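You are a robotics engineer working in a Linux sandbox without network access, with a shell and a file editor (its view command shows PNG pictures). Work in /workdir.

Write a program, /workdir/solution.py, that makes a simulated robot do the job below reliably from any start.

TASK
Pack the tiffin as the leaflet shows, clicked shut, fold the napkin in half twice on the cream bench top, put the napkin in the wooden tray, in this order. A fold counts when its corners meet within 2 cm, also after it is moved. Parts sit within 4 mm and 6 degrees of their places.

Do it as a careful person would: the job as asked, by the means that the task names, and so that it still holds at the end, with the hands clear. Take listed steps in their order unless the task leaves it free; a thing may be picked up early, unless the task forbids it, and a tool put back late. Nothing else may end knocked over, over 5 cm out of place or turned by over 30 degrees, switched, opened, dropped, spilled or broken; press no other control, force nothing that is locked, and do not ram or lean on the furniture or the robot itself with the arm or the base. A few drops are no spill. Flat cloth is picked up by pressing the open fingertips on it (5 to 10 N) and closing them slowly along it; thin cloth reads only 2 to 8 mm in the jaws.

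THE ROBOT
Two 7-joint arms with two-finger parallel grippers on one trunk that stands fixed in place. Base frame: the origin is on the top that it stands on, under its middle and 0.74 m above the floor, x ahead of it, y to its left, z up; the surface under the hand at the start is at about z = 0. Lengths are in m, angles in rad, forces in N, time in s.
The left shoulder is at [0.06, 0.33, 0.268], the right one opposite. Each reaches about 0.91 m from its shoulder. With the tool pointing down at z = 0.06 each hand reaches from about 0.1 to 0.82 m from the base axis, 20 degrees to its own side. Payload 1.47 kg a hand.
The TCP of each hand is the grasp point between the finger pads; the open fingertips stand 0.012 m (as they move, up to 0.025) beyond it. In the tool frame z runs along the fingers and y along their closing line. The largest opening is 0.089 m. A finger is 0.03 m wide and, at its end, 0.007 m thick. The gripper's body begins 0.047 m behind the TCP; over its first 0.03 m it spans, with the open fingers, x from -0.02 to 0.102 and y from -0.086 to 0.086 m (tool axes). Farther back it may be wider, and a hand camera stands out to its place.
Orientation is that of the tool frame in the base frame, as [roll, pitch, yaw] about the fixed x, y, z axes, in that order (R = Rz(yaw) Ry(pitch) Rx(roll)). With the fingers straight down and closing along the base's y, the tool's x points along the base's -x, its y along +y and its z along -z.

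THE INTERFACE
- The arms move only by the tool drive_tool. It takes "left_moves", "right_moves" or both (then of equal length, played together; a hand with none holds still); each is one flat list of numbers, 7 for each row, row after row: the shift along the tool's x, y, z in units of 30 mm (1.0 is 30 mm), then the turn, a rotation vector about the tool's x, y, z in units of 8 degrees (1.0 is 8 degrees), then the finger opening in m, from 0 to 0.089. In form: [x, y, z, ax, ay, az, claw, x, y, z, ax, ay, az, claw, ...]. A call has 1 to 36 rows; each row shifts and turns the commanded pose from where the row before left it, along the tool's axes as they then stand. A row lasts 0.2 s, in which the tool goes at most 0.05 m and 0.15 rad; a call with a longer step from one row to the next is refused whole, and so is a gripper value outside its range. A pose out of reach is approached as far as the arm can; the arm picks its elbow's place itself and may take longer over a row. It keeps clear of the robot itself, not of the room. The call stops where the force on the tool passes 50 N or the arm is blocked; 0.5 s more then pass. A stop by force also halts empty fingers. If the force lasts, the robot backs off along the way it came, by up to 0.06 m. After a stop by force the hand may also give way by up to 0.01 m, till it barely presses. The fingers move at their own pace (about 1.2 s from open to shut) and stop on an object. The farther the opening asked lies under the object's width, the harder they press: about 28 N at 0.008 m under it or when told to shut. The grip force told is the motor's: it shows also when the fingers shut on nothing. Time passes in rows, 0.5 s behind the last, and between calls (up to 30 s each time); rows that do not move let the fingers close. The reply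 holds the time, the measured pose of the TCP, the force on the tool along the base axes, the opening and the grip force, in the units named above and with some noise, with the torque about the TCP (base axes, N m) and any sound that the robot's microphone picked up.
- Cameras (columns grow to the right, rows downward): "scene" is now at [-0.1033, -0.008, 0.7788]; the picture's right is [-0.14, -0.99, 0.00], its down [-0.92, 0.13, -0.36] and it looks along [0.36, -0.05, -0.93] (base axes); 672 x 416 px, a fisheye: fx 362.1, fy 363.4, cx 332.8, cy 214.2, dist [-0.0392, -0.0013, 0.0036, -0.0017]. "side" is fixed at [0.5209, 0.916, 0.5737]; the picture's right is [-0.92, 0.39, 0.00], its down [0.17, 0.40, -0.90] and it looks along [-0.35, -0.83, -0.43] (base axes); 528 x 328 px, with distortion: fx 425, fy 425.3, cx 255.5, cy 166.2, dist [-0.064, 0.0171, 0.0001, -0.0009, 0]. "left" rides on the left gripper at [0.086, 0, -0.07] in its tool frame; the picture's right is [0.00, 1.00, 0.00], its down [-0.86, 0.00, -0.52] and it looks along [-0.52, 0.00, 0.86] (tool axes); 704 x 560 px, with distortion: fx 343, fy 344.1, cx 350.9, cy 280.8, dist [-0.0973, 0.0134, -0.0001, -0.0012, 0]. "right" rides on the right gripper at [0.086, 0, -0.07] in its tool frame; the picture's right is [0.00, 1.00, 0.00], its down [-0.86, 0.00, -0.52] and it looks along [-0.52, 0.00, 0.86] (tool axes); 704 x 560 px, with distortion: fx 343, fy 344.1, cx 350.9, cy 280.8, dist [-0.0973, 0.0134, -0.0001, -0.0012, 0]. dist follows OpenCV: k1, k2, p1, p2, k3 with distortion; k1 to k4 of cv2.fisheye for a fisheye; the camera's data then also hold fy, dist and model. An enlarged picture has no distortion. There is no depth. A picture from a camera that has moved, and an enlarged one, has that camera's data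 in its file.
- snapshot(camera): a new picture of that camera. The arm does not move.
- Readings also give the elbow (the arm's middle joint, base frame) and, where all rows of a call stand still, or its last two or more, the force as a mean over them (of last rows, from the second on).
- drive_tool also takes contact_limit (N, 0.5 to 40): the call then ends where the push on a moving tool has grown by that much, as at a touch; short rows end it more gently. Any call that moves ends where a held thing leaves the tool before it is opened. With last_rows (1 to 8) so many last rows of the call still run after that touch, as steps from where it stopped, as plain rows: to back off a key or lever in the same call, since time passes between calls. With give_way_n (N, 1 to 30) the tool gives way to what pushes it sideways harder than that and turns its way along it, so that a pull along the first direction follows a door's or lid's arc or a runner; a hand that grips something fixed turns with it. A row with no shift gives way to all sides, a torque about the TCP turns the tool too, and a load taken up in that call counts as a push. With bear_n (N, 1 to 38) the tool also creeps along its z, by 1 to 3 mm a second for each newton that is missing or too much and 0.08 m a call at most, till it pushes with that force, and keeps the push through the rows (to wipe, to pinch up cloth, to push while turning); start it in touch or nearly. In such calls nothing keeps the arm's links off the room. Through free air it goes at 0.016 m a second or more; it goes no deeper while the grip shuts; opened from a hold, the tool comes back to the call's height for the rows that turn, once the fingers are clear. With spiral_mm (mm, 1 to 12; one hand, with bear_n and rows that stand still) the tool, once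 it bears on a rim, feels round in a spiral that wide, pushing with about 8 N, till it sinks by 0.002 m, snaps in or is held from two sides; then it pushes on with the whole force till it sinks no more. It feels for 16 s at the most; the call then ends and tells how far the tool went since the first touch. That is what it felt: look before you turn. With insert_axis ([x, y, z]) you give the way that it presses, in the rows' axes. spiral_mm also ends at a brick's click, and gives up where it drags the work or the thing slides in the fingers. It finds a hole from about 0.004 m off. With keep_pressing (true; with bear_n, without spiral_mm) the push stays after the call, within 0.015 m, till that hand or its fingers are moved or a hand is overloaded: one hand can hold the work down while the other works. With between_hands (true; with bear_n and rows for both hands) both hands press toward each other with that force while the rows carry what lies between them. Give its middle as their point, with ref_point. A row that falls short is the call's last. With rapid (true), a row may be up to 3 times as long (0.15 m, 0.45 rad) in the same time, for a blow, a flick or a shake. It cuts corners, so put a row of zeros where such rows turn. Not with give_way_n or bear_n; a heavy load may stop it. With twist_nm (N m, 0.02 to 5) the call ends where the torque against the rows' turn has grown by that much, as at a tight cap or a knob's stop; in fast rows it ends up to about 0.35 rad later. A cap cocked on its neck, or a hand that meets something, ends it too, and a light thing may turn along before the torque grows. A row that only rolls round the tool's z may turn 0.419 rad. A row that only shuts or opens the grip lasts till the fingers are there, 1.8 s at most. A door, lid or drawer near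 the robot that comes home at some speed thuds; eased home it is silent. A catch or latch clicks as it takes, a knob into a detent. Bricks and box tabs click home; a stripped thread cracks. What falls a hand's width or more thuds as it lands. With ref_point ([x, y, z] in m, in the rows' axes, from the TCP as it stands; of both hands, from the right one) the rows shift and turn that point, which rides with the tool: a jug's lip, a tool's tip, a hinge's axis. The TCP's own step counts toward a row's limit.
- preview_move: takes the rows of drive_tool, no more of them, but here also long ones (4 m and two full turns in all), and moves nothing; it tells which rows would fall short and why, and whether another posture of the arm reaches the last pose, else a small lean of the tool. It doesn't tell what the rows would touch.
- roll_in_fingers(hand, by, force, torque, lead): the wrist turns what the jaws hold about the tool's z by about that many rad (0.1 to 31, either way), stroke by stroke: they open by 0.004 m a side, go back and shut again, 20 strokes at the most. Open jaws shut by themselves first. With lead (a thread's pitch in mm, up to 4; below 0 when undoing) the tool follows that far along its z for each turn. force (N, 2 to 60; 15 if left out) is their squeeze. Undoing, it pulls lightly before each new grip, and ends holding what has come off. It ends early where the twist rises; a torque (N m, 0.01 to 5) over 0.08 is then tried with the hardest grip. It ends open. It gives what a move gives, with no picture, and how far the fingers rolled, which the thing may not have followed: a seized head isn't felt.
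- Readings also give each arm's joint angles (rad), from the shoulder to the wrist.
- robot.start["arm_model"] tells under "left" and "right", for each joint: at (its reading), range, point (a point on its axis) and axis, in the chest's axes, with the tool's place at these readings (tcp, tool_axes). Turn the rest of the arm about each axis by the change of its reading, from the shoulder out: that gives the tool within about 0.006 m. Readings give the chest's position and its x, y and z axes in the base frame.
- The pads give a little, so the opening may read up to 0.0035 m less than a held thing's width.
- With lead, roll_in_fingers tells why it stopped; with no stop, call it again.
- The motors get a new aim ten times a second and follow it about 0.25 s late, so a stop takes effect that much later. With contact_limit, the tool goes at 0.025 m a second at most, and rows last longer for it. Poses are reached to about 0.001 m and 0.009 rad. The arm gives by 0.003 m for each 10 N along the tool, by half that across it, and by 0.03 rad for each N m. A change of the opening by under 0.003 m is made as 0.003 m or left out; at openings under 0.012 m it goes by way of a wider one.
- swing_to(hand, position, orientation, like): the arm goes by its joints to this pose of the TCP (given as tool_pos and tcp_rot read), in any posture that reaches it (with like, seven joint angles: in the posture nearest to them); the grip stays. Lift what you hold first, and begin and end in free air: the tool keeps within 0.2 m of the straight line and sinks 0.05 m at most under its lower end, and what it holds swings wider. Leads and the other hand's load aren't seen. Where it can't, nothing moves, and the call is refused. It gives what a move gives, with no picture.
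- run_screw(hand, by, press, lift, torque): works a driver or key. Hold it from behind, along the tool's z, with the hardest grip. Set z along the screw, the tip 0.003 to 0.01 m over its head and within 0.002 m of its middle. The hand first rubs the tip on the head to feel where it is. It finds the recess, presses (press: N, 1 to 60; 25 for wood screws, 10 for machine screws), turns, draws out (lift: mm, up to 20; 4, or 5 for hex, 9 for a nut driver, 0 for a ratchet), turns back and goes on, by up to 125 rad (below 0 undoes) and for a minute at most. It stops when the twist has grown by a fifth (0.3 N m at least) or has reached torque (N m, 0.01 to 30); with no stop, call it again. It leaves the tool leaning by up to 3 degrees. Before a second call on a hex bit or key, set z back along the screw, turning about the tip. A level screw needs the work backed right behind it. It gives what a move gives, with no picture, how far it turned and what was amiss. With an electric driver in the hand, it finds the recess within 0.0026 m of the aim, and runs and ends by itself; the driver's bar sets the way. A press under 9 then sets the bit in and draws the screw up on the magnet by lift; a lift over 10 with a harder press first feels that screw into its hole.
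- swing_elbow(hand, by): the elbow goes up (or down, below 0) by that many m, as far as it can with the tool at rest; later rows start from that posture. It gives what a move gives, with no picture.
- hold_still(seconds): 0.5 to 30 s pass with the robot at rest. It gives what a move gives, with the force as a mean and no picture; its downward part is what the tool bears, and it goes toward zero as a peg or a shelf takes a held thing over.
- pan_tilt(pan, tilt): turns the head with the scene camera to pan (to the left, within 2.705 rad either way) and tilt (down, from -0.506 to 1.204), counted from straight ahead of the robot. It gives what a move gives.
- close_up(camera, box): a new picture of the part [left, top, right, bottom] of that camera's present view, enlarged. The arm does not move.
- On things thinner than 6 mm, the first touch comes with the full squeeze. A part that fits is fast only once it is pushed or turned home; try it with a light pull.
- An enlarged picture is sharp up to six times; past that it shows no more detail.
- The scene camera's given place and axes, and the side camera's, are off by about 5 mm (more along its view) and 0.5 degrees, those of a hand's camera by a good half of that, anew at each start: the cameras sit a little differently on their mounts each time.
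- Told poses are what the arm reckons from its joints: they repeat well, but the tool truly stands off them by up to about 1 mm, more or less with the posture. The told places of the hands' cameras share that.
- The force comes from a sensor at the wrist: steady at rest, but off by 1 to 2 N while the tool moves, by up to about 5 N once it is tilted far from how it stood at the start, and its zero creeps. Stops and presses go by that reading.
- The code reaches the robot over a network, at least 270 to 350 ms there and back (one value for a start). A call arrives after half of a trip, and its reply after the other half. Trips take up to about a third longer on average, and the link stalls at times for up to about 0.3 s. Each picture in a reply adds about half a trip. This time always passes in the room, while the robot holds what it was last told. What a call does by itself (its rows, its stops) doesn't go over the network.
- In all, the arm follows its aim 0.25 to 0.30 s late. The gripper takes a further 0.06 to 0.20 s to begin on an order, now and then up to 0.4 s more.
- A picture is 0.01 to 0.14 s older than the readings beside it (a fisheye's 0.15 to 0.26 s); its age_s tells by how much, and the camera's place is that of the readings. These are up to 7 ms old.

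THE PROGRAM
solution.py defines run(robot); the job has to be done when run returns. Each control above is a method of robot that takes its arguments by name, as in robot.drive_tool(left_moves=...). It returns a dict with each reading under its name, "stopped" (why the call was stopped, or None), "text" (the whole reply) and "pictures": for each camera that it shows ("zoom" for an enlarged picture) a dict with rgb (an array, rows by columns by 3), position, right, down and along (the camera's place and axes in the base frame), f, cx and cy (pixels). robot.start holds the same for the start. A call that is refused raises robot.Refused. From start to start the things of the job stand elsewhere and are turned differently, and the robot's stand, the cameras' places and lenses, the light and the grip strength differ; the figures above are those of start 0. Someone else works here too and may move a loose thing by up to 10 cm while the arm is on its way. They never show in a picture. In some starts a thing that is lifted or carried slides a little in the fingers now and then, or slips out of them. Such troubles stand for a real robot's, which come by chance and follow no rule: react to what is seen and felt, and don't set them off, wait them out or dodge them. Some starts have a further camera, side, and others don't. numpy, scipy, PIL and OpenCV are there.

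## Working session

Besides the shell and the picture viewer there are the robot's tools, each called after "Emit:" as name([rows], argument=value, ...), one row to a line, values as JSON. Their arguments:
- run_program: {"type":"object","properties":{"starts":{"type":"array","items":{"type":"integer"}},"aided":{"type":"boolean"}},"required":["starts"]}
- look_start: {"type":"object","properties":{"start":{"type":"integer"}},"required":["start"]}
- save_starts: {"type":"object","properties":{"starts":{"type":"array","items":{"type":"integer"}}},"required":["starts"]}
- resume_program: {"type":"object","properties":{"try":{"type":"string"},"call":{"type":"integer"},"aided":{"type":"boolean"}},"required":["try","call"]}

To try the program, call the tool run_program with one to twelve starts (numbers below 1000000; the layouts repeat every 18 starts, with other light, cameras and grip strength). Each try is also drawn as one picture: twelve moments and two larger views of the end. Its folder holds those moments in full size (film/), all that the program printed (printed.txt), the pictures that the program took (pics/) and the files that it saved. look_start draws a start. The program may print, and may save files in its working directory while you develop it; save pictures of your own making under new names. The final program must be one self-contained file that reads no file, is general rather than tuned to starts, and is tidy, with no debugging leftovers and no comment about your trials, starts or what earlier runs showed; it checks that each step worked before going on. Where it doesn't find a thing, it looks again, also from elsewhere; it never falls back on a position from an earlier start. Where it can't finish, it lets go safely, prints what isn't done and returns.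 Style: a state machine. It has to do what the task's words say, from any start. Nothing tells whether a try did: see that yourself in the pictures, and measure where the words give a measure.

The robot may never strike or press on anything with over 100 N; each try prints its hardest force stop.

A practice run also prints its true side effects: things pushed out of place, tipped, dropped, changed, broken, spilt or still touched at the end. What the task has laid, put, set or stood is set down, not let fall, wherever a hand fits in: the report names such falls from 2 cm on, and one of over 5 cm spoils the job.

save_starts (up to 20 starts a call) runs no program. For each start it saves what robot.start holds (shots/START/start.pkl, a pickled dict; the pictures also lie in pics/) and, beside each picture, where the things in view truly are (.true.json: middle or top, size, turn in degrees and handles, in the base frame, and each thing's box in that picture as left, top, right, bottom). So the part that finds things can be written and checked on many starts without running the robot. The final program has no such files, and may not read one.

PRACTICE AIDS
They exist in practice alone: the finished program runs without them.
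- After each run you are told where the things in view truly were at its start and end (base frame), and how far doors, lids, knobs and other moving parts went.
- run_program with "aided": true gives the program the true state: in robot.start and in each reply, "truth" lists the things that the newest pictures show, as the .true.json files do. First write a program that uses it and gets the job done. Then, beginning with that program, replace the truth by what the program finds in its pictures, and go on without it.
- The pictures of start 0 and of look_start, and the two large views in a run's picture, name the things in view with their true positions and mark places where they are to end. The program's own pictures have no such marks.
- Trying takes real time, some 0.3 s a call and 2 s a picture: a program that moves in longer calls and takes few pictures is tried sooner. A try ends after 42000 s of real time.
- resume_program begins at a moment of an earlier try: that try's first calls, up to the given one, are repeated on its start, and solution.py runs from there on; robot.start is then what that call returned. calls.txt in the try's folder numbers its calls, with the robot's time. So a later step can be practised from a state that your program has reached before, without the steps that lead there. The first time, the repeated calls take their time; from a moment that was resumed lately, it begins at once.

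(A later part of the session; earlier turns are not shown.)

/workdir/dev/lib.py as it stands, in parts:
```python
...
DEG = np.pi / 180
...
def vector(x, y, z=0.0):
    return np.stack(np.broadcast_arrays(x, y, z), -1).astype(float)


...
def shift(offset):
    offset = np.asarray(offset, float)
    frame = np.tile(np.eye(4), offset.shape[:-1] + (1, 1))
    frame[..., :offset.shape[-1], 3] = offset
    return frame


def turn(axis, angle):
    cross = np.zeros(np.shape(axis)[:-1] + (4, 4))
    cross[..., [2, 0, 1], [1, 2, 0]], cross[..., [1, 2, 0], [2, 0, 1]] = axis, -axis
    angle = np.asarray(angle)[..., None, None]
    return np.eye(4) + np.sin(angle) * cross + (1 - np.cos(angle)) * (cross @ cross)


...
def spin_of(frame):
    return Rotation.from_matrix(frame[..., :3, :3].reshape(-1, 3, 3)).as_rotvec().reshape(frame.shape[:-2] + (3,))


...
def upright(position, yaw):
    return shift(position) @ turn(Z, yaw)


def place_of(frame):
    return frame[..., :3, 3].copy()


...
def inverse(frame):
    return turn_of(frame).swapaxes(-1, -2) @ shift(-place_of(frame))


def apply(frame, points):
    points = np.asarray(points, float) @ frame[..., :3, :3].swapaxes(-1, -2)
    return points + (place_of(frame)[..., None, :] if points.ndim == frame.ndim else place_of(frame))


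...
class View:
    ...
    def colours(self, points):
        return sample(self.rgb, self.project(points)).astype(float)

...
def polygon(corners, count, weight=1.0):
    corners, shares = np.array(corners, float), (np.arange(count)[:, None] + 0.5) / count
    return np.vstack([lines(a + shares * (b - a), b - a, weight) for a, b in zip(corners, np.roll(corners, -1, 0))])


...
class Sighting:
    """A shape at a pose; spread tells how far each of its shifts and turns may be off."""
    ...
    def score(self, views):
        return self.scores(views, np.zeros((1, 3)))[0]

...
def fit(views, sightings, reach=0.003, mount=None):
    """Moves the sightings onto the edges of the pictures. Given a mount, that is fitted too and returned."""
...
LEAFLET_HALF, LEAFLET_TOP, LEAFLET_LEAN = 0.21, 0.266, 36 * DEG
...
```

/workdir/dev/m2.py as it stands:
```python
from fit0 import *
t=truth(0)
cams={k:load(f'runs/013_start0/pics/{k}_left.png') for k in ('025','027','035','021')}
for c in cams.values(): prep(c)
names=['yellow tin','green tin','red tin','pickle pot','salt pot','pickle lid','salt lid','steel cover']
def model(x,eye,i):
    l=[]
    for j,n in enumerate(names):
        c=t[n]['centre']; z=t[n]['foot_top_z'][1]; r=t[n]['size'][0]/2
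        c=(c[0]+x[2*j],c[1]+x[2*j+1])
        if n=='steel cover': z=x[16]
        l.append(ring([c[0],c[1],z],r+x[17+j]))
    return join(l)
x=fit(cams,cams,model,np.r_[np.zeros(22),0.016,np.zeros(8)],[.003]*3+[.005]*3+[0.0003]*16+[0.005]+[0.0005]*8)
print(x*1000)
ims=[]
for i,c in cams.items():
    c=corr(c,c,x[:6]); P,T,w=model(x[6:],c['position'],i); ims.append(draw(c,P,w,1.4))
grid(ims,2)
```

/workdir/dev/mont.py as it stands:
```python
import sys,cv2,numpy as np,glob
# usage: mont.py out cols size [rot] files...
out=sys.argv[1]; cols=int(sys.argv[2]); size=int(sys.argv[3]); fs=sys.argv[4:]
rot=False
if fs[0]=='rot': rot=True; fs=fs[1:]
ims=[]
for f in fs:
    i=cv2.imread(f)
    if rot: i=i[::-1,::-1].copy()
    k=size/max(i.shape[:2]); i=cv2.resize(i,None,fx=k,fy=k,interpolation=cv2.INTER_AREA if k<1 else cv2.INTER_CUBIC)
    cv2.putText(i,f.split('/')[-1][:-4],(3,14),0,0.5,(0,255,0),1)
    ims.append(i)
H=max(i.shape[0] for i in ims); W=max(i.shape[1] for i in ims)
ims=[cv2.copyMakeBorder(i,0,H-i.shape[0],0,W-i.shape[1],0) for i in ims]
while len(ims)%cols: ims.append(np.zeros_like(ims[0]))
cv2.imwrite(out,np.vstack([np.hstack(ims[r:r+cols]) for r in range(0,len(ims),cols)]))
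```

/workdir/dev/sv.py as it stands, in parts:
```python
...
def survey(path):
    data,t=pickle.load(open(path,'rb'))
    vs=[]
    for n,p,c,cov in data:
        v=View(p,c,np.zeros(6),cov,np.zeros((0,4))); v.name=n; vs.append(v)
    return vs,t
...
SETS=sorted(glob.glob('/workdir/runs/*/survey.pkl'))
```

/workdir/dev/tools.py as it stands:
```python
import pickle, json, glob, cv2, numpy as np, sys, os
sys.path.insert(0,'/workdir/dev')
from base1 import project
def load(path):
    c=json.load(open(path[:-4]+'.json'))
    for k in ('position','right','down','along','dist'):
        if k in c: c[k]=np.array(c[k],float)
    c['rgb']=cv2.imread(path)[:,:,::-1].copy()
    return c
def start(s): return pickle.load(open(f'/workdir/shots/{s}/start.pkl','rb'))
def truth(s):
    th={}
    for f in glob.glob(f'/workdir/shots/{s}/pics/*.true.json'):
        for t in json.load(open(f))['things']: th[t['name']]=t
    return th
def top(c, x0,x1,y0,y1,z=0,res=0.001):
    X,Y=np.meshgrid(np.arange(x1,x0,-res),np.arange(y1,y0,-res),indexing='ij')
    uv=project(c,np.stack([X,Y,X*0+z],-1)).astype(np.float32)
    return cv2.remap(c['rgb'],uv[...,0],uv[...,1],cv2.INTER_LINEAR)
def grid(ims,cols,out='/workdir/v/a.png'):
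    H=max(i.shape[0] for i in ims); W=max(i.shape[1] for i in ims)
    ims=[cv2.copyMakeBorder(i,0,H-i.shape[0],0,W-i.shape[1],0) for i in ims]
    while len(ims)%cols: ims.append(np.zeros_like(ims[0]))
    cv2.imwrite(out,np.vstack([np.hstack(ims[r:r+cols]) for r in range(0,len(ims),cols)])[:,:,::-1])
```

View /workdir/v/a.png

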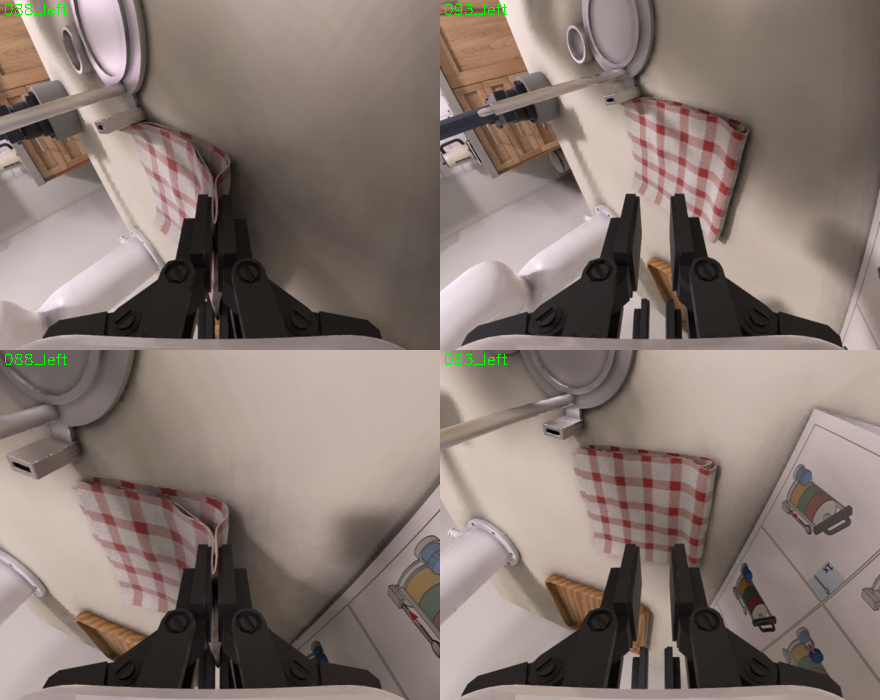

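```bash
cd /workdir
cat dev/sv.py dev/e_survey.py | cut -c1-220; cat dev/fit0.py | head -60 | cut -c1-200; ls dev
```

```text
import sys,time; sys.path.insert(0,'/workdir/dev')
from tools import grid,glob,pickle,start,truth as truth0
from lib import *
np.set_printoptions(precision=4,suppress=True,linewidth=170)
def survey(path):
    data,t=pickle.load(open(path,'rb'))
    vs=[]
    for n,p,c,cov in data:
        v=View(p,c,np.zeros(6),cov,np.zeros((0,4))); v.name=n; vs.append(v)
    return vs,t
def show(view,sights,scale=1,crop=None):
    im=cv2.resize(view.rgb,None,fx=scale,fy=scale,interpolation=cv2.INTER_CUBIC)
    for s in sights:
        P=s.outline(view)[0]
        for u,v in view.project(P): cv2.circle(im,(int(((u+.5)*scale-.5)*16),int(((v+.5)*scale-.5)*16)),9,(0,255,0),-1,cv2.LINE_AA,4)
    return im
SETS=sorted(glob.glob('/workdir/runs/*/survey.pkl'))

import pickle
def run(robot):
    m = Mover(robot); e = Eyes(m); L, Rr = m.left, m.right
    data = []; truth = {}
    call = m.call
    def spy(control, **kw):
        r = call(control, **kw)
        for t in r.get('truth', []): truth.setdefault(t['name'], t)
        return r
    m.call = spy
    def keep(name, v): data.append((name, dict(v.picture), v.carrier, v.cover))
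    m.room.tubes['all'] = [(0.33, y, -1, 0.3, 0.17) for y in (-0.2, 0.1, 0.4)]
    m.room.right = -0.6
    def go(arm, T):
        try: m.travel(arm, T)
        except Setback as s: print('FAIL', s)
    go(Rr, pose([0.34, -0.3, 0.38], pointing(0, 15*DEG))); keep('right', e.look('right'))
    for eye, yaw in (((0.33, 0.52, 0.46), 70), ((0.38, 0.3, 0.46), 0), ((0.35, 0.05, 0.46), -75)):
        R = pointing(yaw*DEG, 18*DEG)
        go(L, pose(np.array(eye) - R@CAMERA, R)); keep('left', e.look('left'))
    go(L, pose([0.33, 0.48, 0.38], pointing(30*DEG, 15*DEG)))
    m.call('pan_tilt', pan=0.0, tilt=1.1); keep('scene', e.look('scene'))
    t = truth['tiffin carrier']; C = upright([*t['centre'][:2], 0], t['yaw']*DEG) @ pose([-0.011, 0.022, 0])
    keep('scene', e.close_up('scene', place_of(C), 0.2))
    for yaw in (-110, 30):
        go(L, viewing(place_of(C) + 0.04*Z, yaw*DEG, 0.31, 12*DEG)); keep('left', e.close_up('left', place_of(C) + 0.05*Z, 0.12))
    pickle.dump((data, truth), open('survey.pkl', 'wb'))
    print('done', m.call('hold_still', seconds=0.5)['time_s'])
import sys; sys.path.insert(0,'/workdir/dev')
from tools import *
from base1 import *
from scipy.optimize import least_squares
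from scipy.ndimage import map_coordinates
def corr(c,f,e):
    M=np.array([f['right'],f['down'],f['along']]).T
    dR=M@Rot.from_rotvec(e[3:]).as_matrix()@M.T
    c=dict(c); c['position']=c['position']+M@e[:3]
    for k in ('right','down','along'): c[k]=dR@c[k]
    return c
def ring(c,r,n=48,eye=None,face=0):
    a=np.arange(n)*2*np.pi/n; u=np.stack([np.cos(a),np.sin(a),0*a],1)
    P=np.array(c)+r*u; T=np.stack([-u[:,1],u[:,0],0*a],1)
    w=np.ones(n)
    if face: w=((u*(eye-P)).sum(1)*face>0)*1.0
    return P,T,w
def tube(c,z0,z1,r,eye,n=10):
    d=eye[:2]-np.array(c[:2]); L=np.linalg.norm(d); a0=np.arctan2(d[1],d[0]); b=np.arccos(min(1,r/L))
    P=np.array([[c[0]+r*np.cos(a),c[1]+r*np.sin(a),z] for a in (a0-b,a0+b) for z in np.linspace(z0,z1,n)])
    return P,np.tile([0,0,1.],(2*n,1)),np.ones(2*n)*(L>3*r or L>r+0.02)
def poly(pts,n=4):
    pts=np.array(pts,float); P=[];T=[]
    for a,b in zip(pts,np.roll(pts,-1,0)):
        for t in (np.arange(n)+.5)/n: P.append(a+(b-a)*t); T.append((b-a)/np.linalg.norm(b-a))
    return np.array(P),np.array(T),np.ones(len(P))
def join(l): return [np.concatenate(x) for x in zip(*l)]
def prep(c):
    c['im']=cv2.GaussianBlur(np.log(c['rgb'].astype(np.float32)+20),(0,0),0.8)
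def measure(c,P,T,w,k):
    uv=project(c,P); t=project(c,P+1e-4*T)-uv; t/=np.linalg.norm(t,axis=1)[:,None]+1e-12; n=np.stack([-t[:,1],t[:,0]],1)
    s=np.arange(-k-1.5,k+1.51,0.5)
    prof=0
    for o in (-2,-1,0,1,2):
        G=(uv[:,None]+s[None,:,None]*n[:,None]+o*t[:,None]).astype(np.float32)
        prof=prof+cv2.remap(c['im'],G[...,0],G[...,1],cv2.INTER_LINEAR,borderMode=cv2.BORDER_REPLICATE)/5
    g=np.linalg.norm(prof[:,2:]-prof[:,:-2],axis=2); s=s[1:-1]
    pk=(g[:,1:-1]>=g[:,:-2])&(g[:,1:-1]>g[:,2:])
    sc=np.where(pk,np.minimum(g[:,1:-1],0.15)*np.exp(-0.5*(s[1:-1]/(0.7*k))**2),0)
    i=sc.argmax(1)+1; r=np.arange(len(P)); a,b,d=g[r,i-1],g[r,i],g[r,i+1]
    off=s[i]+0.25*(a-d)/(a-2*b+d-1e-9)
    H,W=c['im'].shape[:2]
    ok=(sc.max(1)>0)&(uv>3).all(1)&(uv[:,0]<W-4)&(uv[:,1]<H-4)
    return uv+np.clip(off,-k-1,k+1)[:,None]*n,n,w*ok*np.clip((b-0.01)/0.04,0,1)
def fit(cams,full,model,x0,sig,ks=(8,5,3,2,2)):
    x=np.array(x0,float); sig=np.array(sig,float); x0=x.copy()
    for k in ks:
        M={}
        for i in cams:
            c=corr(cams[i],full[i],x[:6]); m=model(x[6:],c['position'],i); M[i]=measure(c,*m,k)
        def res(d):
            y=x0+d*sig; r=[]
            for i in cams:
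                c=corr(cams[i],full[i],y[:6]); P=model(y[6:],c['position'],i)[0]; uv,n,w=M[i]
                r.append(((project(c,P)-uv)*n).sum(1)*w)
            return np.r_[np.concatenate(r),d*0.7]
        s=least_squares(res,(x-x0)/np.maximum(sig,1e-12),loss='cauchy',f_scale=max(0.7,k/4),max_nfev=8); x=x0+s.x*sig
    print('rms',np.sqrt(np.mean(s.fun**2)))
    return x
def draw(c,P,w,scale=1):
base0.py
base1.py
big.py
build.sh
e_c.py
e_carry.py
e_d.py
e_dbg.py
e_fold.py
e_gap.py
e_h.py
e_keep.py
e_lay.py
e_m2.py
e_m3.py
e_m4.py
e_mid.py
e_prev.py
e_prev2.py
e_rel.py
e_shear.py
e_sq.py
e_survey.py
e_tuck.py
fake.py
fit0.py
fk_strip.py
kin.py
last.sh
lastpics.sh
lib.py
m1.py
m2.py
m3.py
m4.py
mont.py
off.py
old_60.py
room.py
sv.py
t1.py
t10.py
t11.py
t12.py
t13.py
t14.py
t15.py
t16.py
t17.py
t18.py
t19.py
t2.py
t3.py
t4.py
t5.py
t6.py
t7.py
t8.py
t9.py
tools.py
x_common.py
x_resume.py
```

View /workdir/start0/pics/000_scene.png

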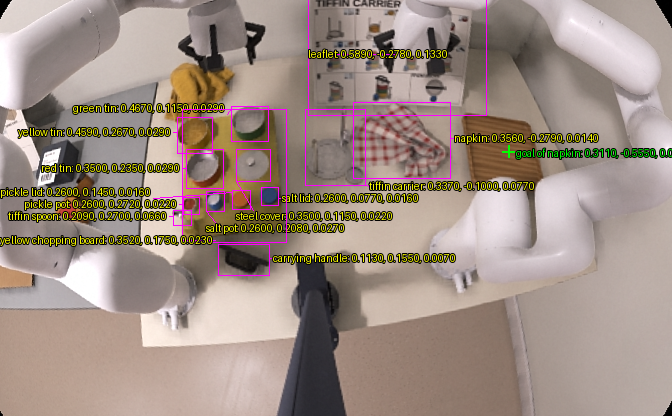

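```bash
cd /workdir && cat dev/m2.py dev/m3.py dev/m4.py | grep -n -i -A14 "^def \(handle\|spoon\|carrier\)" | cut -c1-230 | head -70; cat > dev/p0.py <<'E'
from sv import *
vs, t = survey(SETS[0]); print(SETS)
ims = [cv2.resize(v.rgb, (520, int(520 * v.rgb.shape[0] / v.rgb.shape[1]))) for v in vs[:6]]
H = 414; ims = [np.pad(i[:H], ((0, H - min(H, len(i))), (0, 0), (0, 0))) for i in ims]
cv2.imwrite('/workdir/v/a.png', np.vstack([np.hstack(ims[:3]), np.hstack(ims[3:])])[..., ::-1])
E
cd dev && python3 p0.py
```

```text
['/workdir/runs/016_start1/survey.pkl', '/workdir/runs/016_start12/survey.pkl', '/workdir/runs/016_start17/survey.pkl', '/workdir/runs/016_start2/survey.pkl', '/workdir/runs/016_start24/survey.pkl', '/workdir/runs/016_start5/survey.pkl']
```

View /workdir/v/a.png

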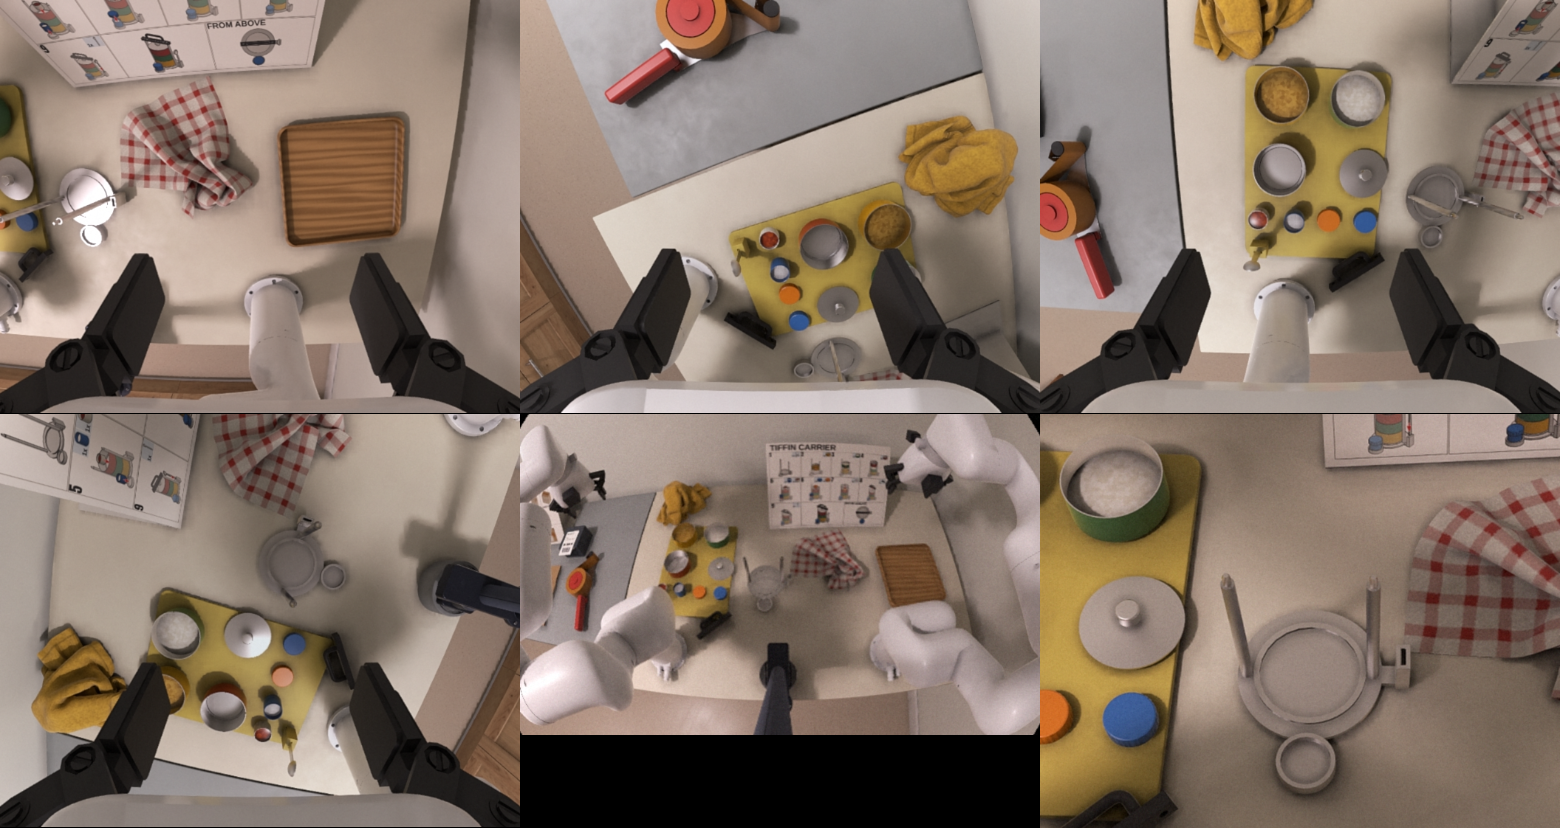

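```bash
cd /workdir && cat > dev/p1.py <<'E'
from sv import *
def leaf(t):
    k = t['leaflet']; return upright([*k['centre'][:2], 0], (k['yaw']+90)*DEG) @ shift([-0.0965, 0, 0])
out = []
for path in SETS[:2]:
    vs, t = survey(path); F = leaf(t) @ turn(Y, LEAFLET_LEAN)
    y, z = np.meshgrid(np.arange(0.24, -0.24, -0.00075), np.arange(0.36, -0.03, -0.00075))
    out.append(vs[4].colours(apply(F, vector(0 * y, y, z).reshape(-1, 3))).reshape(*y.shape, 3).astype(np.uint8))
print(t['leaflet'], t['tiffin spoon'], t['steel cover'], t['salt pot'], t['pickle pot'], t['salt lid'], sep='\n')
cv2.imwrite('/workdir/v/a.png', np.hstack(out)[..., ::-1])
E
cd dev && python3 p1.py; ls /workdir/runs/015_start0/pics | wc -l; ls /workdir/runs/015_start0/pics | head -50 | tr '\n' ' '
```

```text
{'name': 'leaflet', 'centre': [0.593, -0.118, 0.133], 'size': [0.42, 0.193, 0.265], 'yaw': -84.0, 'tilt': 0, 'foot_top_z': [0.0, 0.265]}
{'name': 'tiffin spoon', 'centre': [0.209, 0.37, 0.066], 'size': [0.027, 0.01, 0.107], 'yaw': -90.0, 'tilt': 2, 'foot_top_z': [0.013, 0.12]}
{'name': 'steel cover', 'centre': [0.35, 0.215, 0.022], 'size': [0.086, 0.086, 0.026], 'yaw': -90.0, 'tilt': 0, 'foot_top_z': [0.009, 0.035]}
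{'name': 'salt pot', 'centre': [0.24, 0.308, 0.027], 'size': [0.036, 0.036, 0.036], 'yaw': -13.0, 'tilt': 0, 'foot_top_z': [0.009, 0.045]}
{'name': 'pickle pot', 'centre': [0.266, 0.383, 0.022], 'size': [0.036, 0.036, 0.025], 'yaw': 99.0, 'tilt': 0, 'foot_top_z': [0.009, 0.034]}
{'name': 'salt lid', 'centre': [0.26, 0.177, 0.016], 'size': [0.042, 0.042, 0.013], 'yaw': 90.0, 'tilt': 0, 'foot_top_z': [0.009, 0.022]}
96
000_left.json 000_left.png 000_right.json 000_right.png 000_scene.json 000_scene.png 000_side.json 000_side.png 004_left.json 004_left.png 005_zoom.json 005_zoom.png 007_left.json 007_left.png 008_zoom.json 008_zoom.png 011_left.json 011_left.png 012_zoom.json 012_zoom.png 014_left.json 014_left.png 015_zoom.json 015_zoom.png 018_left.json 018_left.png 019_zoom.json 019_zoom.png 051_left.json 051_left.png 053_left.json 053_left.png 061_left.json 061_left.png 066_left.json 066_left.png 069_left.json 069_left.png 071_left.json 071_left.png 079_left.json 079_left.png 084_left.json 084_left.png 086_left.json 086_left.png 088_left.json 088_left.png 096_left.json 096_left.png 
```

View /workdir/v/a.png

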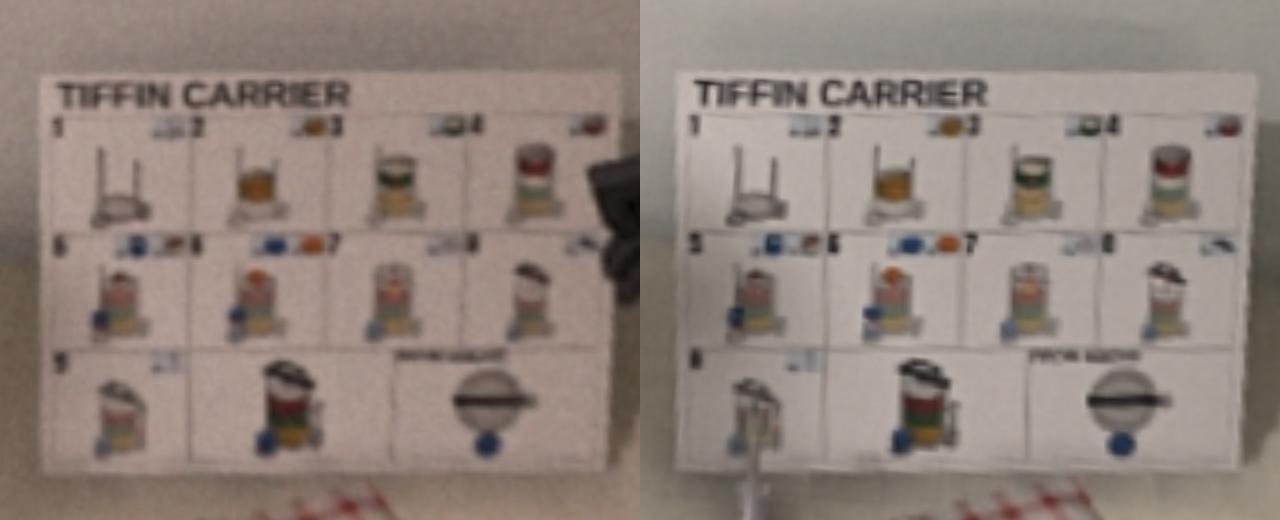

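```bash
cd /workdir && cat > dev/p1.py <<'E'
from sv import *
def leaf(t):
    k = t['leaflet']; return upright([*k['centre'][:2], 0], (k['yaw']+90)*DEG) @ shift([-0.0965, 0, 0])
out = []
for path in SETS:
    vs, t = survey(path)
    s = Sighting(lambda eye: polygon([(0, 0.21, 0), (0, -0.21, 0), (0, -0.21, 0.297), (0, 0.21, 0.297)], 60), leaf(t) @ turn(Y, 28 * DEG), (0.01, 0.01, 0.001, 0.01, 0.1, 0.03))
    fit([vs[0], vs[2], vs[4]], [s], 0.012)
    d = inverse(leaf(t)) @ s.pose; print(path[-20:], place_of(d), spin_of(d) / DEG, s.score([vs[4]]))
    y, z = np.meshgrid(np.arange(0.24, -0.24, -0.00075), np.arange(0.33, -0.03, -0.00075))
    if len(out) < 2: out += [v.colours(apply(s.pose, vector(0 * y, y, z).reshape(-1, 3))).reshape(*y.shape, 3).astype(np.uint8) for v in (vs[4], vs[0])]
cv2.imwrite('/workdir/v/a.png', np.hstack(out)[..., ::-1])
E
cd dev && python3 p1.py
```

```text
16_start1/survey.pkl [0.0008 0.     0.0049] [-0.8743 30.1849 -1.1842] 0.7474929329378264
6_start12/survey.pkl [0.0018 0.0037 0.0057] [-0.1921 29.6918 -0.7401] 0.7879549257385814
6_start17/survey.pkl [ 0.0042 -0.0059  0.0077] [-0.984  27.3427 -0.9531] 0.675693280119121
16_start2/survey.pkl [-0.0014 -0.0015  0.0036] [-0.5486 31.5188 -0.1885] 0.7288659602989827
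6_start24/survey.pkl [-0.0012 -0.      0.004 ] [-0.0826 31.3461  0.2578] 0.5043737582944169
16_start5/survey.pkl [ 0.0021 -0.0029  0.0006] [-1.867  32.0209 -1.5176] 0.5527098614843787
```

View /workdir/v/a.png

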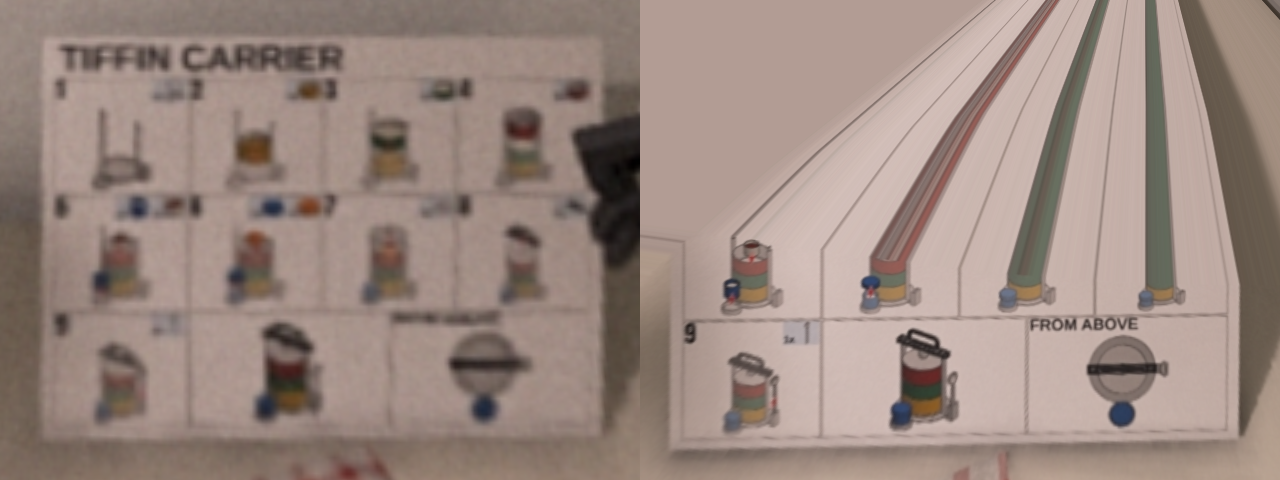

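```bash
cd /workdir && python3 dev/mont.py v/a.png 3 500 $(ls runs/015_start0/pics/*zoom.png | head -5) runs/015_start0/pics/096_left.png
```

```text
(no output)
```

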